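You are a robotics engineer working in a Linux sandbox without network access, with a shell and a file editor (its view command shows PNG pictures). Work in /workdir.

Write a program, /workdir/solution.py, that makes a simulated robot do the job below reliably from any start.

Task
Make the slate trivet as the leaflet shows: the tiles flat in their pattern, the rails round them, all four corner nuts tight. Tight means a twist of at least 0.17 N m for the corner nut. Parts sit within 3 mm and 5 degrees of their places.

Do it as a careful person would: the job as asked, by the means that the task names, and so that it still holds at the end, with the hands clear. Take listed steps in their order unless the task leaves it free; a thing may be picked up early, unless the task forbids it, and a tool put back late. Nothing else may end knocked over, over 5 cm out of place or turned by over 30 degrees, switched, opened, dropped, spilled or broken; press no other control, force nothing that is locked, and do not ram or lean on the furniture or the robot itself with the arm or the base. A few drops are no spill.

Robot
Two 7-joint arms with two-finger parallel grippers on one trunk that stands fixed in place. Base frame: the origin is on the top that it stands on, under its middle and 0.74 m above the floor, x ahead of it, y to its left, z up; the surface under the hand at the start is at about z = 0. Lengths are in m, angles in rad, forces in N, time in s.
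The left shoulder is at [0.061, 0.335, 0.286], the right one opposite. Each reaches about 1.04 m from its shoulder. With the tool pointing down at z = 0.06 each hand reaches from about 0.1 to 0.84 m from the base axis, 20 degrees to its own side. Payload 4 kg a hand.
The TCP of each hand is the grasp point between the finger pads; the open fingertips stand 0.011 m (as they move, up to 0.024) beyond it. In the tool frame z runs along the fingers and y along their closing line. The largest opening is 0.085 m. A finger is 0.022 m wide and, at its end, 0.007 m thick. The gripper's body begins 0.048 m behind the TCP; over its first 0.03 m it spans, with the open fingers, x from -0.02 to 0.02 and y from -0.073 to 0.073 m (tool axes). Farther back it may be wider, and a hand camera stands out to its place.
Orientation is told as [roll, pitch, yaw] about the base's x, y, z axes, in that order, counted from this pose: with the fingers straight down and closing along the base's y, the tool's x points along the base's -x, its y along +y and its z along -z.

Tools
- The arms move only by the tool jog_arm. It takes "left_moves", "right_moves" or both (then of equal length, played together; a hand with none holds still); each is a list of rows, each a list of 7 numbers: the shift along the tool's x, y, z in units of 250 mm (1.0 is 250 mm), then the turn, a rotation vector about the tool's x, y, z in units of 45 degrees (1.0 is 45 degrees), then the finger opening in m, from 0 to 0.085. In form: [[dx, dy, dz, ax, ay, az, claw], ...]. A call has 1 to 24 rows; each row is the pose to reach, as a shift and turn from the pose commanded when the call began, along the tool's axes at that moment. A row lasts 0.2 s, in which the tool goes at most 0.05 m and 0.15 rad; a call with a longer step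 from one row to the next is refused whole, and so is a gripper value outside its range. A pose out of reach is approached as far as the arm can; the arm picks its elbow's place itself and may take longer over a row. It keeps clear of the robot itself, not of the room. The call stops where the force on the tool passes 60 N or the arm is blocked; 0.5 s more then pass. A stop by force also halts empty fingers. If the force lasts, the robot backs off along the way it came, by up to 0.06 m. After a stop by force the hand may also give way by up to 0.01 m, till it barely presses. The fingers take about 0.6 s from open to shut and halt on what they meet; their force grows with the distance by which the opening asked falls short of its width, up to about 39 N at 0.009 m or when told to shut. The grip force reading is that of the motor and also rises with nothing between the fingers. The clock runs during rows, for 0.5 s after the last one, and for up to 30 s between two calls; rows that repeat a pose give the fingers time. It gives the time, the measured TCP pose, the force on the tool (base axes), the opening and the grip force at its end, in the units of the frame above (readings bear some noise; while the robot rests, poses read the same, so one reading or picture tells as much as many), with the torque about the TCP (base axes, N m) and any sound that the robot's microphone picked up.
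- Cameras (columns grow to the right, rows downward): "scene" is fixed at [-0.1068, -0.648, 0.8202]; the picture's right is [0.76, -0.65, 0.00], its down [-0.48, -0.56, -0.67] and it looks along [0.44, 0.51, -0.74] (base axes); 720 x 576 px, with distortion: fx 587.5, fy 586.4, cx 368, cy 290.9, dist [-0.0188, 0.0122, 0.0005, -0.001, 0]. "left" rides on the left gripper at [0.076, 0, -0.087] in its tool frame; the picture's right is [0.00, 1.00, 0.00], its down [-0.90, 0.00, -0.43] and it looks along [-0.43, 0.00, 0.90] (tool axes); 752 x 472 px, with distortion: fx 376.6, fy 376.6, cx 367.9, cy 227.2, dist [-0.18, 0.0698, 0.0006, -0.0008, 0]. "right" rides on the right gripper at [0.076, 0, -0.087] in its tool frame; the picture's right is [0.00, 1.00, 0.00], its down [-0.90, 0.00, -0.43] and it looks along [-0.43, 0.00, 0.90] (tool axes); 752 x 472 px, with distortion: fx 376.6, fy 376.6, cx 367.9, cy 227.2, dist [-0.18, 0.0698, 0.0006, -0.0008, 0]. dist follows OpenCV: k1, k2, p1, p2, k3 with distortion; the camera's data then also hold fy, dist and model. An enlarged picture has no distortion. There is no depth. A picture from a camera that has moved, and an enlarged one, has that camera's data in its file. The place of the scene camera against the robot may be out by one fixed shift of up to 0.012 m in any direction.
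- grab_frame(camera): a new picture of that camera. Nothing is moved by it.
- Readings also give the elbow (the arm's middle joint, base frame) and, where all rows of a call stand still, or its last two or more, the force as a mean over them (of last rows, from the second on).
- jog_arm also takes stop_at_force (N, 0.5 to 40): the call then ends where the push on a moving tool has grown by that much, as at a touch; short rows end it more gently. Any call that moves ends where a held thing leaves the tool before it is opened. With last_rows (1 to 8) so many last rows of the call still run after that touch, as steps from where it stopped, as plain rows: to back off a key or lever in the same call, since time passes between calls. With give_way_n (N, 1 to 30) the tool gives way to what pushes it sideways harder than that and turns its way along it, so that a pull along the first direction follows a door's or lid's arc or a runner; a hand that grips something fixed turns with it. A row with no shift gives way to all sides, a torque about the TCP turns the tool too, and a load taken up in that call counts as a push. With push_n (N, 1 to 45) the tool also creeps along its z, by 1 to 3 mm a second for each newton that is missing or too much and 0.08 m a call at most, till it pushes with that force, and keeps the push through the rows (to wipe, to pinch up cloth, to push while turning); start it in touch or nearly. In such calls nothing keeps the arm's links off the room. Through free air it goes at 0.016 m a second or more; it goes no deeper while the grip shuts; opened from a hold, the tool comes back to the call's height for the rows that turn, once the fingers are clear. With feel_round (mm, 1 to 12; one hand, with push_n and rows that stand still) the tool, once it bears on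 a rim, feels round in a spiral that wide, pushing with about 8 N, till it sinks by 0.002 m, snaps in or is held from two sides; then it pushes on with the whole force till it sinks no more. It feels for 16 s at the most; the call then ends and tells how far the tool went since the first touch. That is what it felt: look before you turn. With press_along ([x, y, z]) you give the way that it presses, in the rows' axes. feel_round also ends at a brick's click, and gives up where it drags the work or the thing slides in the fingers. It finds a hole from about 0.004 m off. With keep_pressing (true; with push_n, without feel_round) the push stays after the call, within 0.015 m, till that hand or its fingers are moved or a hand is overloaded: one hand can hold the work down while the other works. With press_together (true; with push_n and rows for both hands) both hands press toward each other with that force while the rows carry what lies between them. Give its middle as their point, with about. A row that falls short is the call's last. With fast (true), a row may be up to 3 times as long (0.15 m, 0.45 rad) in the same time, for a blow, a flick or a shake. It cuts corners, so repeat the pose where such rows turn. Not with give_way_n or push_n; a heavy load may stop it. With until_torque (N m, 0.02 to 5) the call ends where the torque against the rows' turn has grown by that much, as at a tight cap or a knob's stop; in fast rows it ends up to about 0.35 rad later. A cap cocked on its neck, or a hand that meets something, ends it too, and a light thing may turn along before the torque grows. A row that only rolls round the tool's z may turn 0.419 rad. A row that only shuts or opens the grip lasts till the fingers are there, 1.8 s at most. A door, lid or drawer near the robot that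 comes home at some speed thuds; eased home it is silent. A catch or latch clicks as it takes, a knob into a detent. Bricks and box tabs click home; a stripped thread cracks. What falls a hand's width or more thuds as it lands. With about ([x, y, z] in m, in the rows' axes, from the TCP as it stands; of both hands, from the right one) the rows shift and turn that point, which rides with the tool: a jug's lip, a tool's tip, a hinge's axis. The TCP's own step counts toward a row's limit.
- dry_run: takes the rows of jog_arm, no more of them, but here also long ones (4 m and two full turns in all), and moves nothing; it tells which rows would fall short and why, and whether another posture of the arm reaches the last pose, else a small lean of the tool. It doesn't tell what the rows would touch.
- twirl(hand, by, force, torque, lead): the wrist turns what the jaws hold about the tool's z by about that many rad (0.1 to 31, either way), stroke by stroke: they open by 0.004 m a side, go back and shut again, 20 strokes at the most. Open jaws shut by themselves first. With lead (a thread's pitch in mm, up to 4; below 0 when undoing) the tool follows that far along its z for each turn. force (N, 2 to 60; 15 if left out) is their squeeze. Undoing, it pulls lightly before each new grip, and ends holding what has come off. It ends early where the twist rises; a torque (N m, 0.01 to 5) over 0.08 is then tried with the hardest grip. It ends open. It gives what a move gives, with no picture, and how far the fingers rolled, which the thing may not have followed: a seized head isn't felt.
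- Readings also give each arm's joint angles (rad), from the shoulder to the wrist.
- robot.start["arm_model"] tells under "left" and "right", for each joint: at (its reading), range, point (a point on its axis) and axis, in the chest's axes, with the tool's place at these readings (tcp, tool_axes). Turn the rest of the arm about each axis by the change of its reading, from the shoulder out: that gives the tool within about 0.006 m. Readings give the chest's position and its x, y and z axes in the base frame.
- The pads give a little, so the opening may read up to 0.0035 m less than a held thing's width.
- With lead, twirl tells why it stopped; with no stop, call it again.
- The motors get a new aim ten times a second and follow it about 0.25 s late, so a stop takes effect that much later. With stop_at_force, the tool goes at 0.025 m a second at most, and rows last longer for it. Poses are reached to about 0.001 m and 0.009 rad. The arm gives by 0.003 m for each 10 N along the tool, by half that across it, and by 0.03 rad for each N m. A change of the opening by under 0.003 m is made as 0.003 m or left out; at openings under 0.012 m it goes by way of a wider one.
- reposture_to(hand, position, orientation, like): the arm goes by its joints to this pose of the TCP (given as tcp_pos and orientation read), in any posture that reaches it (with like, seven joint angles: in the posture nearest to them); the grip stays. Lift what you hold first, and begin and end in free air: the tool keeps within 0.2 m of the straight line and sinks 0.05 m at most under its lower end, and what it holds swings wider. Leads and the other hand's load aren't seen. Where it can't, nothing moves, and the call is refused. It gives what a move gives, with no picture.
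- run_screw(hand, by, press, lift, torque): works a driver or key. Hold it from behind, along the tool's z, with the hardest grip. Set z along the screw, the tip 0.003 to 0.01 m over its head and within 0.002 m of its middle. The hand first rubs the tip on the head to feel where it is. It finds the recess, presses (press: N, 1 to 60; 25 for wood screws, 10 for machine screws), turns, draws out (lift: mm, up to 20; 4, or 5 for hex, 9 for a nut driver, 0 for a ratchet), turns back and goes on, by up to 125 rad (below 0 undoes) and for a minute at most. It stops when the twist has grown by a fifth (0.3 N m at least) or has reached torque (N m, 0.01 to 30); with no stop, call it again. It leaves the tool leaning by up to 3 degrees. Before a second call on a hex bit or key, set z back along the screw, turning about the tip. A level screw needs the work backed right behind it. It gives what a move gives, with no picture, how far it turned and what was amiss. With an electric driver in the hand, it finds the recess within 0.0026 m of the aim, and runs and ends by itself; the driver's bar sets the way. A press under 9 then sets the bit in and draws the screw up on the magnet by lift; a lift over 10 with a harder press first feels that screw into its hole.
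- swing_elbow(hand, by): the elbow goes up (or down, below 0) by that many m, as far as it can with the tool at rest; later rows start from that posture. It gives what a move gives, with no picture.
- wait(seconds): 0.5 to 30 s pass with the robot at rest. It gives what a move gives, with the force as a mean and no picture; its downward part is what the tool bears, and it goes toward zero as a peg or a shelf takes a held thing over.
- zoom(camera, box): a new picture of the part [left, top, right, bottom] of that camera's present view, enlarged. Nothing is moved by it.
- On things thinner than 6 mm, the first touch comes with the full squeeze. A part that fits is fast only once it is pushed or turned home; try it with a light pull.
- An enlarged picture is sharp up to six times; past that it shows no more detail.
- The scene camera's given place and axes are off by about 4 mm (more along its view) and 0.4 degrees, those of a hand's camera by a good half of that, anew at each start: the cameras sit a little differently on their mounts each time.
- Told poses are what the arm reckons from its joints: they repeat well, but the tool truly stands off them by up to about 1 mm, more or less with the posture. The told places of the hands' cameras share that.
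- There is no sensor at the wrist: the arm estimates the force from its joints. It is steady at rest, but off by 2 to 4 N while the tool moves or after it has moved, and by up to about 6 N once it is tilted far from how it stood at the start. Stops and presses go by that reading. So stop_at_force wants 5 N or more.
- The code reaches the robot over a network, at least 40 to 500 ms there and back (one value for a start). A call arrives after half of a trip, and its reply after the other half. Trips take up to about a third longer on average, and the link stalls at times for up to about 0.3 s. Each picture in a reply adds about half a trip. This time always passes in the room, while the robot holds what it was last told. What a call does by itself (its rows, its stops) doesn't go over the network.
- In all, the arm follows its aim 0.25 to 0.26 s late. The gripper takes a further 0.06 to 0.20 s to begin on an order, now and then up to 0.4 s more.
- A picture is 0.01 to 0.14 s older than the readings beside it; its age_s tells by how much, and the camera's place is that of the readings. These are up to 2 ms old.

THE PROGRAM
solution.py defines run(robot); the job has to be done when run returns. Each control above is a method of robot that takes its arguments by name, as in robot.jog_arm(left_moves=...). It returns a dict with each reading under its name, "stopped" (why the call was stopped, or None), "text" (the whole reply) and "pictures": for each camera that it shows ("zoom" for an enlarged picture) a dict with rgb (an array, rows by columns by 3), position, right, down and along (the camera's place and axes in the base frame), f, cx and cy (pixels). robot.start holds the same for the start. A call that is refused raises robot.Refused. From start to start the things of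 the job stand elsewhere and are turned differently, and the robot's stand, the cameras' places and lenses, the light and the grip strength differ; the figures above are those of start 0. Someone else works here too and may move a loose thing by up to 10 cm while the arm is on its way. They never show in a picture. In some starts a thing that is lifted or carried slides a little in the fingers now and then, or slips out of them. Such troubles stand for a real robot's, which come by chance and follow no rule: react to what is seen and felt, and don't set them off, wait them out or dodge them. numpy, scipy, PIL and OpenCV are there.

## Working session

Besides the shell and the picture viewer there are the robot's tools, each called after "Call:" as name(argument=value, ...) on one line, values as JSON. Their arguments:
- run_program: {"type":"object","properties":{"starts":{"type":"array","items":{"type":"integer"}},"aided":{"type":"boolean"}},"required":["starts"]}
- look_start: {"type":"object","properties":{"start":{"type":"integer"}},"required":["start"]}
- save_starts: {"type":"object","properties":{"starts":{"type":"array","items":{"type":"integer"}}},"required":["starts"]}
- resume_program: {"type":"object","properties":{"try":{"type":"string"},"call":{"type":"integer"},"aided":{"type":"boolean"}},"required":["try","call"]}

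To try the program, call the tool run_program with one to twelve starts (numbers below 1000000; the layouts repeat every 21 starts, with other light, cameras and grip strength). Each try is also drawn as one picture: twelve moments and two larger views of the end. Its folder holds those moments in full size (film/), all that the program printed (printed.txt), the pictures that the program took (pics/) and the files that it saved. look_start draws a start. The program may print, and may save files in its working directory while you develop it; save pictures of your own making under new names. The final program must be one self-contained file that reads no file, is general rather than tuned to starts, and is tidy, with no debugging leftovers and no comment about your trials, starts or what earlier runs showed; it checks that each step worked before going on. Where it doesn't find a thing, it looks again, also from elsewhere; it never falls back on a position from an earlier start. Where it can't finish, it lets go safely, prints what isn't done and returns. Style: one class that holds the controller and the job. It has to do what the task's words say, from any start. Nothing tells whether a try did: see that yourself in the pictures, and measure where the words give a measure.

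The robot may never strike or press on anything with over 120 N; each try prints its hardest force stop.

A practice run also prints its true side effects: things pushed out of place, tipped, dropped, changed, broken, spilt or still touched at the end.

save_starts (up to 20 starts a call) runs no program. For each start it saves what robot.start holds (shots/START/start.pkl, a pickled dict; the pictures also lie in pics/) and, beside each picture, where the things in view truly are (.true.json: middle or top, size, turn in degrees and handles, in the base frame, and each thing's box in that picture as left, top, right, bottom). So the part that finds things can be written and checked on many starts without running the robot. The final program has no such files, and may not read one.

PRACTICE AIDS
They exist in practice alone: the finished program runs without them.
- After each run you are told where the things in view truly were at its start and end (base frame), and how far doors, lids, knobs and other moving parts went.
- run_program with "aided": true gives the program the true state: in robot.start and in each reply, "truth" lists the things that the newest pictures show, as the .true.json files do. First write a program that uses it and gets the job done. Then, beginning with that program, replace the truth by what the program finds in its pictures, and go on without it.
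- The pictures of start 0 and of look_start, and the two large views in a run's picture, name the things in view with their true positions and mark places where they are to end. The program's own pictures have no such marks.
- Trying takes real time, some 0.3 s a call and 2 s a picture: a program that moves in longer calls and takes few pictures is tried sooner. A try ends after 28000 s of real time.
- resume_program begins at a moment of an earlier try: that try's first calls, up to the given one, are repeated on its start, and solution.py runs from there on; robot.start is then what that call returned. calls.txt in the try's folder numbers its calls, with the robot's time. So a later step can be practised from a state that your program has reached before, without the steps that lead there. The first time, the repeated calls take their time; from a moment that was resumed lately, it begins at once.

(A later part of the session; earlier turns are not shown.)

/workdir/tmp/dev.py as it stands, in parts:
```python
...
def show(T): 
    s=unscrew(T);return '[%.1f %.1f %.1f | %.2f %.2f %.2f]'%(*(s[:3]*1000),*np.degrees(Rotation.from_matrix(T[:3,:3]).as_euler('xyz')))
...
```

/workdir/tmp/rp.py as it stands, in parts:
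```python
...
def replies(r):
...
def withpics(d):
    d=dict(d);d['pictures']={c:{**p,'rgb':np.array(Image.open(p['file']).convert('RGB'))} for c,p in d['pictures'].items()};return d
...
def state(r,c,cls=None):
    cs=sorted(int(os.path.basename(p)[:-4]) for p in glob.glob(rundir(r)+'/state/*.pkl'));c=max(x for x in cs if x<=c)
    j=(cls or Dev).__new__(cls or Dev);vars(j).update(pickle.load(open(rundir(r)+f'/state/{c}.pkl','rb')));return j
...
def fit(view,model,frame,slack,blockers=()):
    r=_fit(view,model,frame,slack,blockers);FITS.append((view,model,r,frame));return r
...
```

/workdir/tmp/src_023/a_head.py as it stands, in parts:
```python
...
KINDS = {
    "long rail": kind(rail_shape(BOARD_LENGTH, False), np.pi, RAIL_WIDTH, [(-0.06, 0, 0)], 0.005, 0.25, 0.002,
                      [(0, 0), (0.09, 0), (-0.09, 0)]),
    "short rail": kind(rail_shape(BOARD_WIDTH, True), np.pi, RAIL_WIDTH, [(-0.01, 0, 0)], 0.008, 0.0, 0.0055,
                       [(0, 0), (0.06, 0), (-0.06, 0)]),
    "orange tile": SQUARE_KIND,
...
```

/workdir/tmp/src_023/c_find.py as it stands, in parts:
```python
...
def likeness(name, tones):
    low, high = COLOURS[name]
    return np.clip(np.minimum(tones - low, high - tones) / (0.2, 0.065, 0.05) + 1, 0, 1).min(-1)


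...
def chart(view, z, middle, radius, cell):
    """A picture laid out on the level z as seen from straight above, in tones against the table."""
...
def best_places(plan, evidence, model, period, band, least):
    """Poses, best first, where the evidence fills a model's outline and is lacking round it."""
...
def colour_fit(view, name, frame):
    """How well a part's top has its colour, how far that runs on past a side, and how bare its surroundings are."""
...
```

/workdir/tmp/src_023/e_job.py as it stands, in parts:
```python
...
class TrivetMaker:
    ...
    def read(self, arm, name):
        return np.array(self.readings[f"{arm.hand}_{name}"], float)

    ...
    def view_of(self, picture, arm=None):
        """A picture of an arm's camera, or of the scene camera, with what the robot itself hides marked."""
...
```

```bash
cd /workdir && cat src/c_find.py && cat tmp/rp.py && cat tmp/e_scene.py
```

```text
# ---------------------------------------------------------------- finding things

# Lowest and highest tones of each thing against the bare table.
COLOURS = {name: np.array(ranges).T for name, ranges in {
    "table": [(-0.5, 0.25), (-0.08, 0.1), (-0.05, 0.05)],
    "board": [(-0.65, -0.1), (0.36, 0.68), (0.12, 0.28)],
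    "long rail": [(-1.6, -0.3), (0.25, 0.95), (0.22, 0.65)],
    "short rail": [(-1.6, -0.3), (0.25, 0.95), (0.22, 0.65)],
    "orange tile": [(-0.85, -0.25), (0.55, 1.1), (0.29, 0.52)],
    "green tile": [(-1.2, -0.15), (-0.2, 0.05), (-0.35, -0.11)],
    "beige tile": [(-0.6, 0.05), (0.14, 0.31), (0.02, 0.13)],
    "grey tile": [(-0.62, -0.2), (-0.18, -0.045), (-0.05, 0.03)],
    "black tile": [(-2.2, -0.72), (-0.15, 0.08), (-0.05, 0.07)],
    "nut": [(-1.7, 0.5), (0.3, 1.5), (-0.05, 0.38)],
}.items()}


def likeness(name, tones):
    low, high = COLOURS[name]
    return np.clip(np.minimum(tones - low, high - tones) / (0.2, 0.065, 0.05) + 1, 0, 1).min(-1)


def table_tint(view):
    """The tones of the bare table: the least warm of the bright colours in the picture."""
    tones = view.tones[::4, ::4][view.blocked[::4, ::4] == 0]
    tones = tones[tones[:, 0] > np.percentile(tones[:, 0], 95) - 0.4]
    return np.median(tones[np.abs(tones[:, 1] - np.percentile(tones[:, 1], 15)) < 0.08], 0)


def lighting(tones):
    """How bright the bare table would be where the table or the board shows these tones."""
    return tones[..., 0] + 0.35 * np.clip(tones[..., 1] / 0.5, 0, 1)


def chart(view, z, middle, radius, cell):
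    """A picture laid out on the level z as seen from straight above, in tones against the table."""
    steps = np.arange(-radius, radius, cell)
    points = np.dstack(np.meshgrid(middle[0] + steps, middle[1] + steps, [z]))
    pixels = project(view, points)
    seen = in_sight(view, pixels) & (unit(view.frame[:3, 3] - points)[..., 2] > 0.3)
    tones = sample(cv2.GaussianBlur(view.tones, (0, 0), 0.8), pixels) - view.tint.astype(np.float32)
    window = np.ones((2 * int(0.04 / cell) + 1,) * 2, np.uint8)
    light = cv2.dilate(np.where(seen, lighting(tones), -9).astype(np.float32), window)
    light = cv2.erode(np.where(seen, light, 9).astype(np.float32), window)
    bare = (seen & (np.abs(tones[..., 1]) < 0.1) & (tones[..., 0] > light - 0.1)).astype(np.float32)
    size = (int(0.12 / cell),) * 2
    tones[..., 1:] -= cv2.blur(tones[..., 1:] * bare[..., None], size) / (cv2.blur(bare, size)[..., None] + 0.05)
    tones[..., 0] -= np.maximum(light, -1.0)
    return Item(points=points, tones=tones, seen=seen, cell=cell)


def best_places(plan, evidence, model, period, band, least):
    """Poses, best first, where the evidence fills a model's outline and is lacking round it."""
    size = np.linalg.norm(model.outline, axis=1).max()
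    steps = np.arange(-int((size + band) / plan.cell) - 1, int((size + band) / plan.cell) + 2) * plan.cell
    grid, column = np.dstack(np.meshgrid(steps, steps, [0.0])), prism(model.outline, -1, 1)
    yaws = np.linspace(0, period, max(1, int(period * size / (0.7 * band))), endpoint=False)
    best, best_yaw = np.full(evidence.shape, -1.0, np.float32), np.zeros(evidence.shape)
    for yaw in yaws:
        distance = outside(placed(column, pose(yaw=yaw)), grid)
        inner, outer = distance < -0.15 * band, (distance > 0.3 * band) & (distance < 1.2 * band)
        kernel = (inner / inner.sum() - outer / outer.sum()).astype(np.float32)
        score = cv2.filter2D(evidence.astype(np.float32), -1, kernel, borderType=cv2.BORDER_CONSTANT)
        best_yaw[score > best] = yaw
        best = np.maximum(best, score)
    peaks = np.argwhere((best > least) & (best >= ndimage.maximum_filter(best, int(0.025 / plan.cell))))
    peaks = sorted(map(tuple, peaks), key=lambda peak: -best[peak])
    return [pose(*plan.points[peak][:2], 0, best_yaw[peak]) for peak in peaks[:8]]


def colour_fit(view, name, frame):
    """How well a part's top has its colour, how far that runs on past a side, and how bare its surroundings are."""
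    model = KINDS[name].shape
    outline, normals = model.outline, model.body.normals[:-2, :2]
    middles = (outline + np.roll(outline, -1, 0)) / 2

    def tones_at(points, z):
        pixels = project(view, carry(frame, np.c_[points, np.full(len(points), z)]))
        return sample(view.tones, pixels[None])[0] - view.tint, in_sight(view, pixels)

    ring, seen = tones_at(np.vstack([p + d * normals for p in (outline, middles) for d in (0.014, 0.024)]), 0)
    top, shown = tones_at(np.vstack([f * p for p in (outline, middles) for f in (0.45, 0.6, 0.75)]), model.top)
    if seen.sum() < 4 or shown.sum() < 4:
        return 0.0, 1.0, 0.0
    white = np.array([np.percentile(lighting(ring[seen]), 70), 0, 0])
    bare = np.maximum(likeness("table", ring[seen] - white), likeness("board", ring[seen] - white))
    beyond = [tones_at(middles + 0.008 * normals, z) for z in (0, model.top)]
    spill = np.min([likeness(name, tones - white) * visible for tones, visible in beyond], 0)
    return likeness(name, top[shown] - white).mean(), spill.max(), bare.mean() * (white[0] > -0.9)


def hue_fit(view, name, frame):
    """How much of a part's top has its hue, however bright it is; from close by, colours may look paler."""
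    model = KINDS[name].shape
    ring = np.vstack([model.outline, (model.outline + np.roll(model.outline, -1, 0)) / 2])
    points = np.vstack([np.c_[share * ring, np.full(len(ring), model.top)] for share in (0.45, 0.6, 0.75)])
    pixels = project(view, carry(frame, points))
    tones = sample(view.tones, pixels[None])[0][in_sight(view, pixels)] - view.tint
    tones[:, 0] = COLOURS[name][:, 0].mean()
    return max(likeness(name, tones * (1, gain, gain)).mean() for gain in (1, 1.4)) if len(tones) else 0.0


def find_parts(view, names, middle, radius, level=0.0, blockers=()):
    """The parts of these kinds that lie on a level within a square round the middle."""
    plan, found = chart(view, level + 0.008, middle, radius, 0.002), []
    for name in names:
        kind = KINDS[name]
        size = np.abs(kind.shape.outline).max()
        slack = (max(0.003, 0.08 * size), 0.003, 0.0005, 0, 0, min(0.08, 0.002 / size) if kind.period else 0)
        for guess in best_places(plan, likeness(name, plan.tones) * plan.seen, kind.shape, kind.period, 0.009, 0.42):
            result = fit(view, kind.shape, raised(guess, level), slack, blockers)
            match, spill, bare = colour_fit(view, name, result.frame)
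            merit = result.share * result.whole * match * min(1.0, bare / 0.8) * (1 - 0.5 * spill)
            if result.share > 0.65 and result.whole > 0.85 and merit > 0.5:
                found.append((merit + 3 * size, loose_part(name, levelled(result.frame, level))))
    kept = []
    for _, part in sorted(found, key=lambda pair: -pair[0]):
        if not any(overlap(part, other) for other in kept):
            kept.append(part)
    return kept


def stray_places(view, name, level, middle, radius, things):
    """Where on a level the colour of a part shows, though other things (name and solid) should show there."""
    sort, eye = KINDS[name], view.frame[:3, 3]
    plan = chart(view, level + 0.8 * sort.shape.top, middle, radius, 0.002)
    ground = eye + (plan.points - eye) * eye[2] / (eye[2] - plan.points[0, 0, 2])
    expected = 0.6 * likeness("table", plan.tones)
    for other, solid in things:
        covered = hides(solid, ground.reshape(-1, 3), eye).reshape(expected.shape)
        alike = np.array_equal(COLOURS[other], COLOURS[name])
        expected[covered] = 1 if alike else 0.6 * likeness(other, plan.tones[covered])
    evidence = likeness(name, plan.tones) * (1 - expected) * plan.seen
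    return [raised(place, level) for place in best_places(plan, evidence, sort.shape, sort.period, 0.009, 0.25)[:4]]


def apart(part, other):
    return np.linalg.norm(part.frame[:2, 3] - other.frame[:2, 3])


def overlap(part, other):
    """Whether the middle of one of two parts lies within the other."""
    return any(outside(placed(prism(KINDS[a.name].shape.outline, -1, 1), levelled(a.frame)), b.frame[:3, 3]) < 0.003
               for a, b in ((part, other), (other, part)))


def fit_together(views, model, guess, slack, mounting):
    """Fit a thing that stands on the table to several pictures: its place and how many edges bear it out.

    The model's pose is the place times its mounting.
    """
    spread = np.array([0.01, 0.01, 0.05])
    fits = [(view, fit(view, model, guess @ mounting, slack)) for view in views]
    fits = [(view, result) for view, result in fits if result.share > 0.45]

    def moved(change):
        return guess @ pose(change[0], change[1], 0, change[2])

    def misfit(change):
        rows = [view.trust * misses(view, result, moved(change) @ mounting) for view, result in fits]
        return np.concatenate(rows + [change / spread])

    change = least_squares(misfit, np.zeros(3), x_scale=spread, loss="soft_l1").x
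    return moved(change), sum(view.trust * result.share ** 2 * result.seen for view, result in fits)


def find_board(views):
    """The pose of the bare board; None if it isn't seen."""
    plans = [chart(view, BOARD_HEIGHT, (0.35, 0), 0.6, 0.004) for view in views]
    weights = [plan.seen * view.trust for plan, view in zip(plans, views)]
    evidence = sum((2 * likeness("board", plan.tones) - 1) * weight for plan, weight in zip(plans, weights))
    found = [fit_together(views, BOARD, guess, (0.007, 0.007, 0, 0, 0, 0.04), pose(z=BOARD_HEIGHT))
             for guess in best_places(plans[0], evidence / (sum(weights) + 0.05), BOARD, np.pi, 0.014, 0.6)]
    place, support = max(found, key=lambda pair: pair[1], default=(None, 0))
    return raised(place, BOARD_HEIGHT) if support > 25 else None


def drawing_score(views, stances):
    """For each x, y and yaw of the leaflet, how many drawings on white paper are seen where they should be."""
    cell = [(0, 0), (0.02, 0.01), (-0.02, 0.01), (0.02, -0.01), (-0.02, -0.01),
            (0.058, -0.02), (-0.058, -0.02), (0.058, 0.005), (-0.058, 0.005)]
    right, back, up = carry(PAGE_MOUNTING, [(x + dx, y + dy, 0) for x, y in PAGE_DRAWINGS for dx, dy in cell]).T
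    x, y, yaw = stances.T[:, :, None]
    points = np.stack([x + right * np.cos(yaw) - back * np.sin(yaw), y + right * np.sin(yaw) + back * np.cos(yaw),
                       up + 0 * x], -1)
    total = 0
    for view in views:
        pixels = project(view, points).reshape(len(stances), -1, len(cell), 2)
        seen, tones = in_sight(view, pixels), sample(view.tones, pixels) - view.tint
        white = tones[..., 0] - 1.5 * np.abs(tones[..., 1])
        paper = np.where(seen[..., 5:], white[..., 5:], 1).min(2)
        ink = (np.clip((paper[..., None] - white[..., :5]) / 0.25 - 0.4, -0.5, 1) * seen[..., :5]).mean(2)
        total = total + (np.where(paper > -0.9, ink, -0.3) * seen[..., 5:].mean(2) ** 0.5).sum(1)
    return total


def find_leaflet(views, board):
    """The middle of the leaflet's foot (y toward its back) along a side of the board; None if it isn't seen."""
    dice = np.random.default_rng(0)
    along, back, turn = dice.uniform((-0.25, 0.09, -0.35), (0.25, 0.28, 0.35), (16000, 3)).T
    side = dice.choice([-1, 1], len(along))
    feet = carry(board, np.c_[along, back * side, 0 * along])
    stances = np.c_[feet[:, :2], heading(board) + turn + np.pi * (side < 0)]
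    for spread in np.outer((1, 1, 0.5, 0.25), (0.01, 0.01, 0.04)):
        stances = stances[np.argsort(-drawing_score(views, stances))[:100]]
        stances = np.vstack([stances, stances.repeat(20, 0) + dice.normal(size=(2000, 3)) * spread])
    scores = drawing_score(views, stances)
    if scores.max() < 4:
        return None
    x, y, yaw = stances[scores.argmax()]
    return fit_together(views, PAGE, pose(x, y, 0, yaw), (0.007, 0.003, 0.006, 0.008, 0.025, 0.012), PAGE_MOUNTING)[0]


def find_wall(views, leaflet):
    """The foot of the wall behind the leaflet (y into it), where the bright table ends; None if it isn't seen."""
    turns, depths = np.arange(-0.25, 0.25, 0.008), np.arange(0.16, 0.34, 0.004)
    grid = np.dstack(np.meshgrid(np.arange(-0.7, 0.7, 0.008), depths, [0.0]))
    scores = np.zeros((len(turns), len(depths) - 4))
    for view, (k, turn) in itertools.product(views, enumerate(turns)):
        pixels = project(view, carry(leaflet @ pose(yaw=turn), grid))
        tones, seen = sample(view.tones, pixels) - view.tint, in_sight(view, pixels)
        drop = tones[:-4, :, 0] - np.minimum(tones[3:-1, :, 0], tones[4:, :, 0])
        table = (np.abs(tones[:-4, :, 1]) < 0.15) & (tones[:-4, :, 0] > -1.0)
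        scores[k] += (np.clip(drop / 0.25 - 0.6, -0.6, 1) * table * seen[:-4] * seen[4:]).sum(1)
    k, row = np.unravel_index(scores.argmax(), scores.shape)
    return leaflet @ pose(yaw=turns[k]) @ pose(y=depths[row + 2]) if scores.max() > 15 else None
exec(open('/workdir/tmp/dev.py').read())
exec(compile(open(SRC+'/e_job.py').read(),'e_job.py','exec'))
def rundir(r): return glob.glob(f'/workdir/runs/{int(r):03d}_*' if str(r).isdigit() else '/workdir/runs/%03d_start%s'%(int(r.split('_')[0]),r.split('_')[1]))[0]
def replies(r):
    out={};last={};f=open(rundir(r)+'/replies.pkl','rb')
    while True:
        try: c,k,a,d=pickle.load(f);last={**last,**d};out[c]=(k,a,last)
        except EOFError: break
    pics=[p for p in sorted(glob.glob(rundir(r)+'/pics/*.png'),key=lambda p:int(os.path.basename(p).split('_')[0])) if not os.path.basename(p).startswith('000')]
    grabs=[(c,cam) for c in out for cam in out[c][2]['pictures']]
    for (c,cam),p in zip(grabs[::-1],pics[::-1]): out[c][2]['pictures'][cam]['file']=p
    return out
def withpics(d):
    d=dict(d);d['pictures']={c:{**p,'rgb':np.array(Image.open(p['file']).convert('RGB'))} for c,p in d['pictures'].items()};return d
def listing(R,a,b):
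    for c in range(a,b+1):
        if c not in R: continue
        k,arg,d=R[c];h=arg.get('hand') or arg.get('camera') or ('left' if 'left_moves' in arg else 'right');h=h if h in HANDS else 'left'
        rows=arg.get(h+'_moves',[]);o={x:y for x,y in arg.items() if 'moves' not in x and x not in('hand','camera','like','position','orientation')}
        print(c,'%.1f'%d['clock'],k[:4],h[0],len(rows),o or '',show(tool_of(d,h)@TOOL_DOWN),'op %.4f gf %.0f'%(d[h+'_opening'],d[h+'_grip_force']),'F',np.round(d[h+'_ft_force'],1),'Tz %.2f'%d[h+'_torque'][2],d['stopped'] or '',[os.path.basename(p.get('file','')) for p in d['pictures'].values()] or '')
class Dev(TrivetMaker): pass
import __main__
__main__.Dev=Dev
class Replay:
    class Refused(Exception): pass
    class Diverged(BaseException): pass
    def __init__(s,R,count,strict=True): s.R=R;s.count=count;s.strict=strict
    def __getattr__(s,k):
        def f(**a):
            s.count+=1
            if s.count not in s.R or s.R[s.count][0]!=k: raise s.Diverged(s.count)
            return withpics(s.R[s.count][2])
        return f
def state(r,c,cls=None):
    cs=sorted(int(os.path.basename(p)[:-4]) for p in glob.glob(rundir(r)+'/state/*.pkl'));c=max(x for x in cs if x<=c)
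    j=(cls or Dev).__new__(cls or Dev);vars(j).update(pickle.load(open(rundir(r)+f'/state/{c}.pkl','rb')));return j
def replay(r,c,R=None,cls=None):
    j=state(r,c,cls);j.robot=Replay(R or replies(r),j.count);return j
def step(j):
    try: j.advance()
    except RuntimeError as e: print('mishap',e)
    except Replay.Diverged as e: print('diverged at',e)
FITS=[]
_fit=fit
def fit(view,model,frame,slack,blockers=()):
    r=_fit(view,model,frame,slack,blockers);FITS.append((view,model,r,frame));return r
if __name__=='__main__' and len(sys.argv)==4 and sys.argv[0].endswith('rp.py'): listing(replies(sys.argv[1]),int(sys.argv[2]),int(sys.argv[3]))
exec(open('/workdir/tmp/rp.py').read().split("if __name__")[0])
tot=hit=fp=0
for s in map(int,sys.argv[1:]):
    r=Item(start=start(s),Refused=KeyError);j=TrivetMaker(r);j.find_room()
    j.board=nearest_turn('long rail',next(tpose(x) for x in truth(s) if 'board' in x['name']),j.board)
    v=j.view_of(r.start['pictures']['scene']);block_balls(v,j.stand);t=time.time()
    res=fit(v,BOARD,j.board,(.01,.01,0,0,0,.03));res=fit(v,BOARD,res.frame,(.003,.003,0,0,0,.01))
    if res.share>.5: v.frame=j.board@inverse(res.frame)@v.frame
    j.notice(v,j.board[:2,3],.6)
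    T=[(tkind(x),tpose(x)) for x in truth(s) if 'board' not in x['name']]
    out=[]
    for n,f in T:
        d=min([np.linalg.norm((p.frame-f)[:2,3]) for p in j.known(n)],default=9);tot+=1;hit+=d<.02
        vis=in_sight(v,project(v,f[:3,3]),10)
        if d>.02 and vis: out.append('miss %s (%.2f %.2f)'%(n,*f[:2,3]))
        elif .006<d<.02: out.append('%s %.0fmm'%(n,d*1000))
    for p in j.loose:
        if p.name!='nut' and min([np.linalg.norm((p.frame-f)[:2,3]) for n,f in T if n==p.name],default=9)>.02: out.append('FP? %s (%.2f %.2f)'%(p.name,*p.frame[:2,3]));fp+=1
    print(s,'%.1fs'%(time.time()-t),'sh %.2f'%res.share,len(j.loose),'nuts',len(j.known('nut')),out,flush=True);FITS.clear()
print(hit,tot,fp)
```

```bash
cd /workdir && cat src/a_head.py
```

```text
"""Assemble the slate trivet of the leaflet with two arms and their hand cameras."""
import itertools
from contextlib import suppress
from types import SimpleNamespace as Item

import cv2
import numpy as np
from scipy import ndimage
from scipy.linalg import eigvalsh
from scipy.optimize import least_squares, linprog
from scipy.spatial import Delaunay
from scipy.spatial.distance import cdist
from scipy.spatial.transform import Rotation

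HANDS = ("left", "right")
TURN = 2 * np.pi

# The kit (m). Board axes: x along its length, origin in the middle of its top.
BOARD_LENGTH, BOARD_WIDTH, BOARD_HEIGHT, SLAB_HEIGHT = 0.276, 0.192, 0.020, 0.0163
FIELD_X, FIELD_Y = 0.112, 0.070
STUD_X, STUD_Y, STUD_HEIGHT, STUD_RADIUS = 0.125, 0.083, 0.029, 0.003
TILE_HEIGHT, TILE_INSET = 0.012, 0.0007
RAIL_WIDTH, RAIL_HEIGHT, LAP_LENGTH, HOLE_RADIUS = 0.026, 0.016, 0.0265, 0.0037
NUT_RADIUS, NUT_HEIGHT, NUT_COLLAR, THREAD_LENGTH, THREAD_PITCH = 0.0127, 0.014, 0.004, 0.006, 0.001
BEVEL = 0.00015
PAGE_WIDTH, PAGE_HEIGHT, PAGE_LEAN, STAND_DEPTH = 0.420, 0.306, 0.51, 0.2
SHELF_DEPTH, SHELF_HEIGHT = 0.185, 0.63
PAGE_DRAWINGS = list(itertools.product((-0.134, 0, 0.134), (0.046, 0.131, 0.218)))

# The robot (m, rad).
WIDE_OPEN, DRAG_OPENING, PUSH_OPENING, FINGER_HALF, HAND_LENGTH = 0.085, 0.014, 0.03, 0.011, 0.310
ROW_SHIFT, ROW_TURN, MOST_ROWS = 0.04, 0.13, 24
ROW_UNITS = np.repeat([0.25, np.pi / 4], 3)
TOOL_DOWN = np.diag([-1.0, 1.0, -1.0, 1.0])
TRAVEL_HEIGHT = 0.062


# ---------------------------------------------------------------- poses

def pose(x=0.0, y=0.0, z=0.0, yaw=0.0):
    c, s = np.cos(yaw), np.sin(yaw)
    return np.array([[c, -s, 0, x], [s, c, 0, y], [0, 0, 1, z], [0, 0, 0, 1.0]])


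def screw(six):
    """The pose with this shift and rotation vector."""
    out = np.eye(4)
    out[:3, :3] = Rotation.from_rotvec(six[3:]).as_matrix()
    out[:3, 3] = six[:3]
    return out


def unscrew(frame):
    return np.r_[frame[:3, 3], Rotation.from_matrix(frame[:3, :3]).as_rotvec()]


def inverse(frame):
    out = np.eye(4)
    out[:3, :3] = frame[:3, :3].T
    out[:3, 3] = -frame[:3, :3].T @ frame[:3, 3]
    return out


def carry(frame, points):
    return np.asarray(points) @ frame[:3, :3].T + frame[:3, 3]


def heading(frame):
    return np.arctan2(frame[1, 0], frame[0, 0])


def wrap(angle, period=TURN):
    return (angle + period / 2) % period - period / 2


def unit(vectors):
    return vectors / np.maximum(np.linalg.norm(vectors, axis=-1, keepdims=True), 1e-12)


def levelled(frame, z=None):
    return pose(frame[0, 3], frame[1, 3], frame[2, 3] if z is None else z, heading(frame))


def raised(frame, by):
    return pose(z=by) @ frame


def askew(frame):
    return frame[2, 2] < np.cos(0.06)


def tilted(angle):
    """A tool that points down, tipped about its closing line toward its camera's side."""
    return TOOL_DOWN @ screw([0, 0, 0, 0, angle, 0])


# ---------------------------------------------------------------- shapes

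EDGE, LINE, RIM = range(3)
UP, DOWN = np.array([0, 0, 1.0]), np.array([0, 0, -1.0])


def rectangle(x0, x1, y0, y1):
    return np.array([[x0, y0], [x1, y0], [x1, y1], [x0, y1]], float)


def circle(x, y, radius, corners):
    angles = np.arange(corners) * TURN / corners
    return np.c_[x + radius * np.cos(angles), y + radius * np.sin(angles)]


def prism(outline, bottom, top):
    """A convex solid over a counter-clockwise outline, with its bounding planes."""
    along = unit(np.roll(outline, -1, 0) - outline)
    outward = np.c_[along[:, 1], -along[:, 0], np.zeros(len(along))]
    normals = np.vstack([outward, [0, 0, 1], [0, 0, -1]])
    offsets = np.r_[(outward[:, :2] * outline).sum(1), top, -bottom]
    corners = np.vstack([np.c_[outline, np.full(len(outline), z)] for z in (bottom, top)])
    return Item(outline=outline, bottom=bottom, top=top, normals=normals, offsets=offsets, corners=corners)


def placed(solid, frame):
    normals = solid.normals @ frame[:3, :3].T
    return Item(normals=normals, offsets=solid.offsets + normals @ frame[:3, 3], corners=carry(frame, solid.corners))


def outside(solid, points):
    """How far points are outside a convex solid at least (below 0 inside)."""
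    return (points @ solid.normals.T - solid.offsets).max(-1)


def hides(solid, points, eye, grow=0.0):
    """Which lines of sight from the points to the eye pass through the solid."""
    near = points @ solid.normals.T - solid.offsets - grow
    far = solid.normals @ eye - solid.offsets - grow
    crossing = near / np.where(np.abs(near - far) < 1e-12, 1e-12, near - far)
    enter = np.where((near > 0) & (far <= 0), crossing, 0).max(1)
    leave = np.where((near <= 0) & (far > 0), crossing, 1).min(1)
    return (enter < leave) & ~((near > 0) & (far > 0)).any(1)


def gaps(solids, others, shifts=np.zeros((1, 3))):
    """The least gap between solids and others for each shift (below 0 if they overlap); headroom counts fourfold."""
    least, reach = np.full(len(shifts), 0.05), np.abs(shifts).max() * 1.5 + 0.05
    for solid, other in itertools.product(solids, others):
        normals = np.vstack([other.normals, -solid.normals])
        normals = normals * np.where(np.abs(normals[:, 2:]) > 0.99, 4, 1)
        apart = (solid.corners @ normals.T).min(0) - (other.corners @ normals.T).max(0)
        if apart.max() < reach:
            least = np.minimum(least, (apart + shifts @ normals.T).max(1))
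    return least


def free_ways(solid, others, shifts):
    """Along which shifts a solid slides without running into others."""
    free = np.ones(len(shifts), bool)
    for other in others:
        allowed = min(0.0, gaps([solid], [other])[0]) - 0.0002
        for share in (0.03, 0.1, 0.2, 0.35, 0.5, 0.65, 0.8, 1.0):
            free &= gaps([solid], [other], share * shifts) > allowed
    return free


def level_grid(reach, step):
    steps = np.arange(-round(reach / step), round(reach / step) + 1) * step
    return np.dstack(np.meshgrid(steps, steps, [0.0])).reshape(-1, 3)


def strokes(a, b, spacing, face, other, role, trim=0.0012):
    """Short pieces of the edge a-b between two faces: middle, direction, half length, normals, role."""
    a, b = np.array([a, b], float) - BEVEL * (face + other) * (role == EDGE)
    length = np.linalg.norm(b - a)
    trim = min(trim, 0.15 * length)
    count = max(1, int(round((length - 2 * trim) / spacing)))
    half = (length - 2 * trim) / count / 2
    along = (b - a) / length
    return [np.r_[a + along * (trim + (2 * k + 1) * half), along, half, face, other, role] for k in range(count)]


def shape(solids, spacing, extra=(), uprights=True, plain=False):
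    """Solids together with the pieces of their edges that lie on the outside; a plain shape has one even colour."""
    rows = []
    for solid in solids:
        count = len(solid.outline)
        own = []
        for k in range(count):
            a, b, side = solid.outline[k], solid.outline[(k + 1) % count], solid.normals[k]
            own += strokes([*a, solid.top], [*b, solid.top], spacing, UP, side, EDGE)
            own += strokes([*a, solid.bottom], [*b, solid.bottom], spacing, DOWN, side, EDGE)
            if uprights:
                own += strokes([*b, solid.bottom], [*b, solid.top], 0.02, solid.normals[(k + 1) % count], side, EDGE)
        rows += [row for row in own if all(outside(other, row[:3]) > 2 * BEVEL for other in solids if other is not solid)]
    widest = max(solids, key=lambda solid: np.ptp(solid.outline[:, 0]))
    return Item(solids=solids, edges=np.array(rows + list(extra)), outline=widest.outline, top=solids[-1].top,
                body=prism(widest.outline, solids[0].bottom, solids[-1].top), plain=plain)


def joined(pieces):
    """One model out of several, each given with its pose."""
    edges, solids = [], []
    for model, frame in pieces:
        rows = model.edges.copy()
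        rows[:, :3] = carry(frame, rows[:, :3])
        for first in (3, 7, 10):
            rows[:, first:first + 3] = rows[:, first:first + 3] @ frame[:3, :3].T
        edges.append(rows)
        solids += [placed(solid, frame) for solid in model.solids]
    return Item(edges=np.vstack(edges), solids=solids, plain=False)


def rim(x, y, z, radius):
    ring = circle(x, y, radius / np.cos(np.pi / 12), 12)
    return [row for a, b in zip(ring, np.roll(ring, -1, 0)) for row in strokes([*a, z], [*b, z], 1, UP, UP, RIM, 0.0003)]


def rail_shape(length, lap_on_top):
    half, side, middle = length / 2, RAIL_WIDTH / 2, length / 2 - LAP_LENGTH
    low, high = (0, RAIL_HEIGHT / 2), (RAIL_HEIGHT / 2, RAIL_HEIGHT)
    whole, inner = rectangle(-half, half, -side, side), rectangle(-middle, middle, -side, side)
    solids = [prism(inner if lap_on_top else whole, *low), prism(whole if lap_on_top else inner, *high)]
    top = RAIL_HEIGHT if lap_on_top else RAIL_HEIGHT / 2
    return shape(solids, 0.007, rim(half - side, 0, top, HOLE_RADIUS) + rim(side - half, 0, top, HOLE_RADIUS))


def board_shape():
    a, h = FIELD_Y, FIELD_Y / 2
    lines = [((a, 0), (h, h)), ((h, h), (0, a)), ((0, a), (-h, h)), ((-h, h), (-a, 0)), ((0, 0), (h, h)),
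             ((0, 0), (-h, h)), ((a, 0), (a, a)), ((a, 0), (a, -a)), ((a, 0), (FIELD_X, 0))]
    marks = [row for sign in (1, -1) for p, q in np.array(lines) * sign
             for row in strokes([*p, 0], [*q, 0], 0.007, UP, UP, LINE, 0.004)]
    slab = prism(rectangle(-BOARD_LENGTH / 2, BOARD_LENGTH / 2, -BOARD_WIDTH / 2, BOARD_WIDTH / 2), -SLAB_HEIGHT, 0)
    return shape([slab], 0.010, marks)


def page_shape():
    xs, ys = np.linspace(-0.201, 0.201, 4), np.linspace(0.007, 0.2735, 4)
    lines = [((x, ys[0]), (x, ys[-1])) for x in xs] + [((xs[0], y), (xs[-1], y)) for y in ys]
    rows = [row for p, q in lines for row in strokes([*p, 0], [*q, 0], 0.02, UP, UP, LINE)]
    return Item(edges=np.array(rows), solids=[], plain=False)


SQUARE_HALF = FIELD_Y / np.sqrt(8) - TILE_INSET
END_HALF_X, END_HALF_Y = (FIELD_X - FIELD_Y) / 2 - TILE_INSET, FIELD_Y / 2 - TILE_INSET
CORNER_LEG, CORNER_CLIP = FIELD_Y - TILE_INSET * (2 + np.sqrt(2)), 0.004
CORNER_MIDDLE = CORNER_LEG / 3
CORNER_OUTLINE = np.array([[CORNER_CLIP, 0], [CORNER_LEG - CORNER_CLIP, 0], [CORNER_LEG - CORNER_CLIP, CORNER_CLIP],
                           [CORNER_CLIP, CORNER_LEG - CORNER_CLIP], [0, CORNER_LEG - CORNER_CLIP],
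                           [0, CORNER_CLIP]]) - CORNER_MIDDLE
SQUARE, END, CORNER = (shape([prism(outline, 0, TILE_HEIGHT)], 0.006, plain=True) for outline in (
    rectangle(-SQUARE_HALF, SQUARE_HALF, -SQUARE_HALF, SQUARE_HALF),
    rectangle(-END_HALF_X, END_HALF_X, -END_HALF_Y, END_HALF_Y), CORNER_OUTLINE))
NUT = shape([prism(circle(0, 0, NUT_RADIUS, 24), NUT_COLLAR, NUT_HEIGHT)], 1, rim(0, 0, NUT_HEIGHT, 0.0034), uprights=False)
BOARD, PAGE = board_shape(), page_shape()
STUDS = [prism(circle(x, y, STUD_RADIUS, 8), 0, STUD_HEIGHT) for x in (STUD_X, -STUD_X) for y in (STUD_Y, -STUD_Y)]
PAGE_MOUNTING = screw([0, 0, 0.003, np.pi / 2 - PAGE_LEAN, 0, 0])
PAGE_TOP = PAGE_HEIGHT * PAGE_MOUNTING[1:3, 1]
LEAFLET = placed(prism(np.array([[0, 0], [STAND_DEPTH, 0], PAGE_TOP + (0.004, 0), PAGE_TOP]),
                       -PAGE_WIDTH / 2, PAGE_WIDTH / 2), np.eye(4)[[2, 0, 1, 3]])
WALL = prism(rectangle(-3, 3, 0, 1), -1, 3)


def kind(model, period, width, grips, tips=0.002, tilt=0.5, release=0.0005, touches=((0, 0),)):
    """A kind of part.

    period: the turn after which it looks the same (0 for a round one); width: the opening that holds it;
    grips: x, y and yaw of the fingers on it; tips: their height over its bottom; tilt: how far the tool may lean
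    when it lays the part; release: how high over its seat it is let go; touches: where fingertips can drag it.
    """
    return Item(shape=model, period=period, width=width, grips=grips, tips=tips, tilt=tilt, release=release,
                touches=touches)


# A rail is held so that the camera looks down on the hole at one end.
CORNER_GRIP = (CORNER_LEG + CORNER_CLIP) / 4 - CORNER_MIDDLE
SQUARE_KIND = kind(SQUARE, np.pi / 2, 2 * SQUARE_HALF, [(0, 0, 0)])
END_KIND = kind(END, np.pi, 2 * END_HALF_X, [(0, 0, np.pi / 2)])
KINDS = {
    "long rail": kind(rail_shape(BOARD_LENGTH, False), np.pi, RAIL_WIDTH, [(-0.06, 0, 0)], 0.005, 0.25, 0.002,
                      [(0, 0), (0.09, 0), (-0.09, 0)]),
    "short rail": kind(rail_shape(BOARD_WIDTH, True), np.pi, RAIL_WIDTH, [(-0.01, 0, 0)], 0.008, 0.0, 0.0055,
                       [(0, 0), (0.06, 0), (-0.06, 0)]),
    "orange tile": SQUARE_KIND,
    "green tile": SQUARE_KIND,
    "beige tile": kind(CORNER, TURN, (CORNER_LEG - CORNER_CLIP) / np.sqrt(2),
                       [(CORNER_GRIP, CORNER_GRIP, yaw) for yaw in (0.75 * np.pi, -0.25 * np.pi)],
                       touches=[(-0.0025, -0.0025)]),
    "grey tile": END_KIND,
    "black tile": END_KIND,
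    "nut": kind(NUT, 0.0, 0.024, [(0, 0, 0)], tilt=0.0, release=THREAD_LENGTH),
}


def leaflet_steps():
    """The leaflet's steps in their order, each with the seats of its parts in board axes.

    A seat keeps where its part was laid, how often that was seen to since, and how often laying it has failed.
    """
    corner, half = FIELD_Y - TILE_INSET - CORNER_MIDDLE, FIELD_Y / 2
    # End tiles keep clear of the short rails, and the first of a pair goes against the long rail to leave room.
    end, snug = (FIELD_X + FIELD_Y) / 2 - 0.0005, half + 0.001
    steps = [[("long rail", pose(0, STUD_Y))],
             [("orange tile", pose(0, half, 0, np.pi / 4))],
             [("green tile", pose(half, 0, 0, np.pi / 4))],
             [("beige tile", pose(corner, corner, 0, np.pi)), ("beige tile", pose(corner, -corner, 0, np.pi / 2))],
             [("black tile", pose(end, snug))],
             [("grey tile", pose(end, -half))],
             [("short rail", pose(STUD_X, 0, 0, np.pi / 2))],
             [("nut", pose(STUD_X, y, RAIL_HEIGHT)) for y in (STUD_Y, -STUD_Y)]]
    return [[Item(name=name, frame=pose(yaw=turn) @ frame, laid=None, done=False, rounds=0, failures=0)
             for turn in (0, np.pi) for name, frame in step] for step in steps]


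def loose_part(name, frame):
    """A part that lies about, how far away it was last seen from, and how often it has been slid or reached for."""
    return Item(name=name, frame=frame, distance=np.inf, slides=0, reaches=0, pressed=False)


def body(name, frame):
    return placed(KINDS[name].shape.body, frame)


def resting(name, frame, solids, margin):
    """How a part at this place comes to rest on the table and on solids; its underside counts wider by the margin."""
    underside = KINDS[name].shape.solids[0]
    points = level_grid(np.abs(underside.outline).max() + 0.004, 0.002)
    points = points[outside(prism(underside.outline, -1, 1), points) < margin]
    feet, heights = carry(levelled(frame, 0), points), np.zeros(len(points))
    for solid in solids:
        upward = solid.normals[:, 2] > 0.1
        tops = ((solid.offsets[upward] - feet @ solid.normals[upward].T) / solid.normals[upward, 2]).min(1)
        heights = np.maximum(heights, tops * (outside(solid, feet + np.outer(tops, UP)) < 1e-6))
    along, across, z = linprog(UP, -points - UP, -heights, bounds=(None, None)).x
    return levelled(frame, z) @ screw([0, 0, 0, np.arctan(across), -np.arctan(along), 0])


def nearest_turn(name, frame, reference):
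    """Of a part's poses that look the same, the one that is turned most like the reference."""
    period, turn = KINDS[name].period, heading(inverse(frame) @ reference)
    return frame @ pose(yaw=turn - wrap(turn, period) if period else turn)


def ways_to_hold(name, most_tilt):
    """Tool poses in a part's axes: one row for each way to hold it, with all its turns that look the same."""
    sort = KINDS[name]
    turns = np.arange(0, TURN - 0.01, sort.period or TURN / 10)
    return np.array([[pose(yaw=turn) @ pose(x, y, sort.tips, yaw)
                      @ pose(-FINGER_HALF * np.sin(tilt), 0, FINGER_HALF * abs(np.sin(tilt)))
                      @ tilted(tilt) @ pose(z=-tip_length(sort.width)) for turn in turns]
                     for x, y, yaw in sort.grips for tilt in (0, 0.25, -0.25, 0.5, -0.5, 0.8, -0.8)
                     if abs(tilt) <= most_tilt])


def tip_length(opening):
    """How far the fingertips stand beyond the TCP: they swing on links."""
    return 0.0243 - 0.0574 * (1 - np.sqrt(1 - (opening / 0.1148 - 0.1) ** 2))


def finger_solids(tool, opening):
    """Pad and holder of each finger."""
    tip, solids = tip_length(opening), []
    for sign in (1, -1):
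        for half, inner, outer, front in ((FINGER_HALF, 0, 0.007, tip), (0.0072, 0.007, 0.0132, tip - 0.006)):
            y0, y1 = sorted((sign * (opening / 2 + inner), sign * (opening / 2 + outer)))
            solids.append(placed(prism(rectangle(-half, half, y0, y1), tip - 0.038, front), tool))
    return solids
```

View /workdir/runs/023_start36/pics/035_right.png

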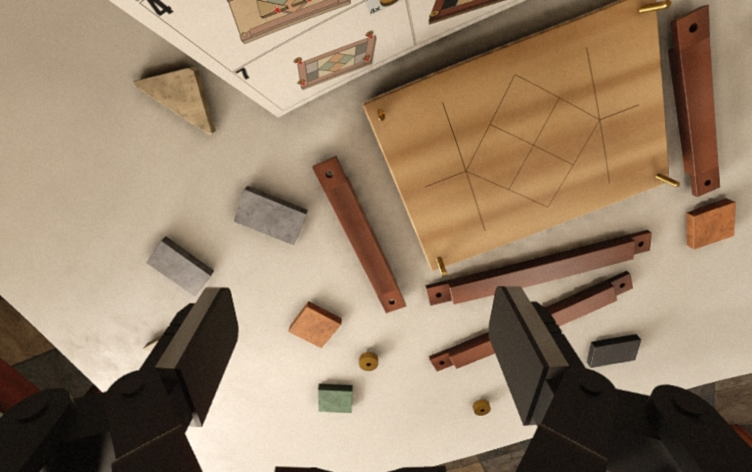

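View /workdir/runs/023_start36/pics/046_right.png

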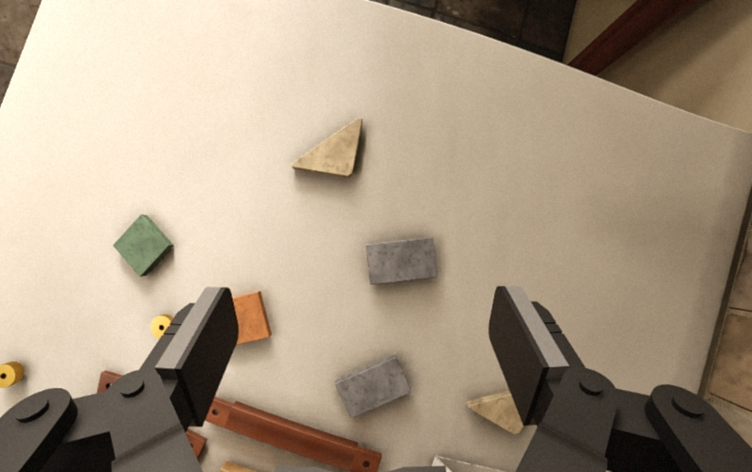

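```bash
cd /workdir && cat runs/023_start36/printed.txt | head -80; python tmp/rp.py 23_36 15 45
```

```text
  153.6 s  [65] long rail laid, 0.6 mm and 0.1 degrees off
  183.0 s  [87] long rail laid, 0.6 mm and 0.2 degrees off
  209.6 s  [106] orange tile laid, 0.5 mm and 0.1 degrees off
  237.6 s  [126] orange tile laid, 0.8 mm and 0.0 degrees off
  277.2 s  [156] green tile laid, 0.7 mm and 0.0 degrees off
  324.5 s  [182] green tile laid, 0.1 mm and 0.1 degrees off
  367.8 s  [211] beige tile laid, 0.4 mm and 0.1 degrees off
  371.1 s  [212] the right hand has no clear way
  418.4 s  [238] beige tile laid, 0.2 mm and 0.3 degrees off
  462.6 s  [266] beige tile laid, 0.3 mm and 0.0 degrees off
  466.3 s  [268] no hand can touch the beige tile
  472.4 s  [269] no hand can touch the beige tile
  474.4 s  [270] no hand can touch the beige tile
  476.4 s  [271] no hand can touch the beige tile
  478.3 s  [272] no hand can touch the beige tile
  480.4 s  [273] no hand can touch the beige tile
  482.3 s  [274] no hand can touch the beige tile
  484.2 s  [275] no hand can touch the beige tile
  486.2 s  [276] no hand can touch the beige tile
  488.3 s  [277] no hand can touch the beige tile
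  490.3 s  [278] no hand can touch the beige tile
  492.2 s  [279] no hand can touch the beige tile
  494.2 s  [280] no hand can touch the beige tile
  494.2 s  [280] giving up: too much has gone wrong with this step
  496.2 s  [281] not done: beige tile, black tile, black tile, grey tile, grey tile, short rail, short rail, nut, nut, nut, nut
15 49.9 jog_ r 1  [469.4 -81.3 170.3 | -0.11 -0.17 15.13] op 0.0851 gf 0 F [ 0.6  1.2 -0.1] Tz 0.17  
16 49.9 grab r 0  [469.4 -81.3 170.3 | -0.11 -0.17 15.13] op 0.0851 gf 0 F [ 0.6  1.2 -0.1] Tz 0.17  ['022_right.png']
17 54.2 jog_ r 15  [444.6 -103.1 100.5 | -0.11 0.00 -90.13] op 0.0851 gf 0 F [-0.5  0.1 -1.3] Tz -0.06  
18 54.2 grab r 0  [444.6 -103.1 100.5 | -0.11 0.00 -90.13] op 0.0851 gf 0 F [-0.5  0.1 -1.3] Tz -0.06  ['025_right.png']
19 59.0 jog_ r 17  [422.2 -76.0 170.1 | -0.11 -0.11 150.00] op 0.0851 gf 0 F [-0.7  0.5 -0.5] Tz -0.05  
20 59.0 grab r 0  [422.2 -76.0 170.1 | -0.11 -0.11 150.00] op 0.0851 gf 0 F [-0.7  0.5 -0.5] Tz -0.05  ['027_right.png']
21 63.4 jog_ r 15  [455.4 -77.8 99.5 | 0.11 0.11 44.92] op 0.0851 gf 0 F [-0.7  0.8 -1.8] Tz 0.07  
22 63.4 grab r 0  [455.4 -77.8 99.5 | 0.11 0.11 44.92] op 0.0851 gf 0 F [-0.7  0.8 -1.8] Tz 0.07  ['030_right.png']
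23 72.6 jog_ r 6  [404.2 -74.1 280.4 | -0.11 -0.11 85.03] op 0.0851 gf 0 F [-2.1  1.4 -2.2] Tz 0.04  
24 72.6 grab r 0  [404.2 -74.1 280.4 | -0.11 -0.11 85.03] op 0.0851 gf 0 F [-2.1  1.4 -2.2] Tz 0.04  ['033_right.png']
25 77.5 jog_ r 6  [591.7 -154.4 279.2 | -0.00 0.23 66.81] op 0.0851 gf 0 F [-0.2  1.1 -1.8] Tz 0.15  
26 77.5 grab r 0  [591.7 -154.4 279.2 | -0.00 0.23 66.81] op 0.0851 gf 0 F [-0.2  1.1 -1.8] Tz 0.15  ['035_right.png']
27 84.1 jog_ r 14  [231.5 -84.6 279.4 | -0.29 0.40 166.39] op 0.0851 gf 0 F [ 0.2  0.8 -0.6] Tz 0.10  
28 84.1 grab r 0  [231.5 -84.6 279.4 | -0.29 0.40 166.39] op 0.0851 gf 0 F [ 0.2  0.8 -0.6] Tz 0.10  ['039_right.png']
29 89.2 jog_ l 6  [384.3 428.8 414.7 | -0.23 -0.17 -48.87] op 0.0851 gf 0 F [-1.   0.1 -0.1] Tz -0.01  
30 91.8 jog_ r 9  [381.6 128.7 280.0 | 0.00 0.40 103.13] op 0.0851 gf 0 F [-2.5  0.5 -1. ] Tz 0.12  
31 91.8 grab r 0  [381.6 128.7 280.0 | 0.00 0.40 103.13] op 0.0851 gf 0 F [-2.5  0.5 -1. ] Tz 0.12  ['043_right.png']
32 98.6 jog_ r 15  [827.9 -75.9 279.3 | -0.11 28.48 -161.69] op 0.0851 gf 0 F [-2.6  2.2 -0.9] Tz -0.09  
33 98.6 grab r 0  [827.9 -75.9 279.3 | -0.11 28.48 -161.69] op 0.0851 gf 0 F [-2.6  2.2 -0.9] Tz -0.09  ['046_right.png']
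34 106.0 jog_ r 18  [231.7 -83.7 279.1 | 0.11 0.11 -56.32] op 0.0851 gf 0 F [-0.8  2.1 -1.2] Tz -0.05  
35 106.0 grab r 0  [231.7 -83.7 279.1 | 0.11 0.11 -56.32] op 0.0851 gf 0 F [-0.8  2.1 -1.2] Tz -0.05  ['049_right.png']
36 112.5 jog_ r 14  [344.4 -425.0 278.3 | 0.00 0.11 -66.29] op 0.0851 gf 0 F [-0.2  1.5 -1.9] Tz -0.01  
37 112.5 grab r 0  [344.4 -425.0 278.3 | 0.00 0.11 -66.29] op 0.0851 gf 0 F [-0.2  1.5 -1.9] Tz -0.01  ['052_right.png']
38 117.9 repo l 0  [544.7 343.8 340.2 | -0.11 0.29 -57.41] op 0.0851 gf 0 F [-2.1  0.3 -1. ] Tz 0.11  
39 120.0 jog_ l 5  [467.9 465.8 280.3 | 0.00 0.00 -92.88] op 0.0851 gf 0 F [-0.2  0.2 -2. ] Tz 0.10  
40 120.0 grab l 0  [467.9 465.8 280.3 | 0.00 0.00 -92.88] op 0.0851 gf 0 F [-0.2  0.2 -2. ] Tz 0.10  ['056_left.png']
41 126.0 jog_ l 11  [552.9 150.7 98.8 | 0.00 -0.11 -174.98] op 0.0563 gf 0 F [-1.1  0.9 -0.8] Tz 0.18  
42 126.0 grab l 0  [552.9 150.7 98.8 | 0.00 -0.11 -174.98] op 0.0563 gf 0 F [-1.1  0.9 -0.8] Tz 0.18  ['058_left.png']
43 128.4 jog_ l 2  [552.8 150.6 51.4 | -0.11 -0.11 -175.50] op 0.0423 gf 0 F [-1.   0.9  1.5] Tz 0.02  
44 130.2 jog_ l 5 {'stop_at_force': 8} [552.2 150.3 28.6 | 0.00 -0.11 -175.50] op 0.0423 gf 0 F [-0.6  0.9 -0.6] Tz 0.22  
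45 131.7 jog_ l 1  [552.3 150.3 29.0 | 0.00 -0.11 -175.50] op 0.0260 gf 42 F [-0.7  1.1 -0.5] Tz 0.27  
```

```bash
cd /workdir && cat > tmp/e_far.py <<'E'
exec(open('/workdir/tmp/rp.py').read().split("if __name__")[0])
R=replies('23_36');j=state('23_36',45)
print(j.count,[(p.name,np.round(p.frame[:2,3],3).tolist()) for p in j.loose])
j.readings=dict(R[33][2]);arm=j.arms[1]
v=j.view_of(withpics(R[33][2])['pictures']['right'],arm)
middle=v.frame[:2,3]+.12*v.frame[:2,2];print(middle)
print('wall',show(j.wall))
plan=chart(v,.008,middle,.476,.002)
k=KINDS['beige tile']
lk=likeness('beige tile',plan.tones)*plan.seen
Image.fromarray((lk*255).astype('u1')).save('tmp/o.png')
for g in best_places(plan,lk,k.shape,k.period,.009,.2):
    r=fit(v,k.shape,g,(.003,.003,.0005,0,0,.05));print(show(r.frame),'%.2f %.2f'%(r.share,r.whole),np.round(colour_fit(v,'beige tile',r.frame),2))
for x,y in((330,155),(335,150),(345,160),(320,160),(300,120),(380,150),(500,410)): print(x,y,np.round(v.tones[y-3:y+4,x-3:x+4].mean((0,1))-v.tint,2))
print(v.tint)
E
python tmp/e_far.py
```

```text
45 [('short rail', [0.268, -0.053]), ('orange tile', [0.253, 0.093]), ('long rail', [0.463, 0.066]), ('grey tile', [0.718, -0.119]), ('short rail', [0.639, -0.053]), ('nut', [0.147, 0.073]), ('black tile', [0.388, 0.25]), ('nut', [0.078, 0.092]), ('nut', [0.591, 0.272]), ('beige tile', [0.18, -0.108]), ('green tile', [0.778, 0.163]), ('nut', [0.706, 0.114]), ('beige tile', [0.738, -0.266]), ('orange tile', [0.741, 0.031]), ('beige tile', [0.092, 0.014]), ('black tile', [0.039, -0.141]), ('green tile', [0.149, -0.323]), ('grey tile', [0.852, -0.105])]
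[ 0.8592 -0.0677]
wall [453.7 -500.4 0.0 | 0.00 0.00 -179.74]
[936.2 -6.6 -0.0 | 0.00 0.00 7.88] 0.57 1.00 [1.   0.42 1.  ]
[733.2 -260.7 0.0 | -0.00 0.00 120.35] 0.71 0.54 [0.99 0.92 0.95]
[822.5 -510.1 -0.0 | -0.00 -0.00 -124.77] 0.40 0.26 [0.77 0.61 0.72]
[1133.1 -307.2 -0.0 | -0.00 0.00 135.04] 0.28 1.00 [0.24 0.17 0.52]
[1169.8 -230.7 0.1 | -0.00 -0.00 -164.59] 0.77 1.00 [0.59 0.02 0.2 ]
[1237.5 -399.0 0.1 | -0.00 -0.00 111.62] 0.27 0.56 [0.75 1.   0.  ]
[872.4 -501.9 0.0 | 0.00 0.00 -116.23] 0.45 0.56 [0.44 0.81 0.66]
[1139.7 -102.3 0.0 | 0.00 -0.00 -15.99] 0.50 0.62 [0.   0.   0.71]
330 155 [-0.3   0.21  0.06]
335 150 [-0.31  0.21  0.07]
345 160 [-0.27  0.2   0.06]
320 160 [-0.18  0.18  0.05]
300 120 [-0.03 -0.03 -0.01]
380 150 [-0.17  0.01  0.  ]
500 410 [-0.51  0.29  0.1 ]
[5.4526 0.2059 0.084 ]
```

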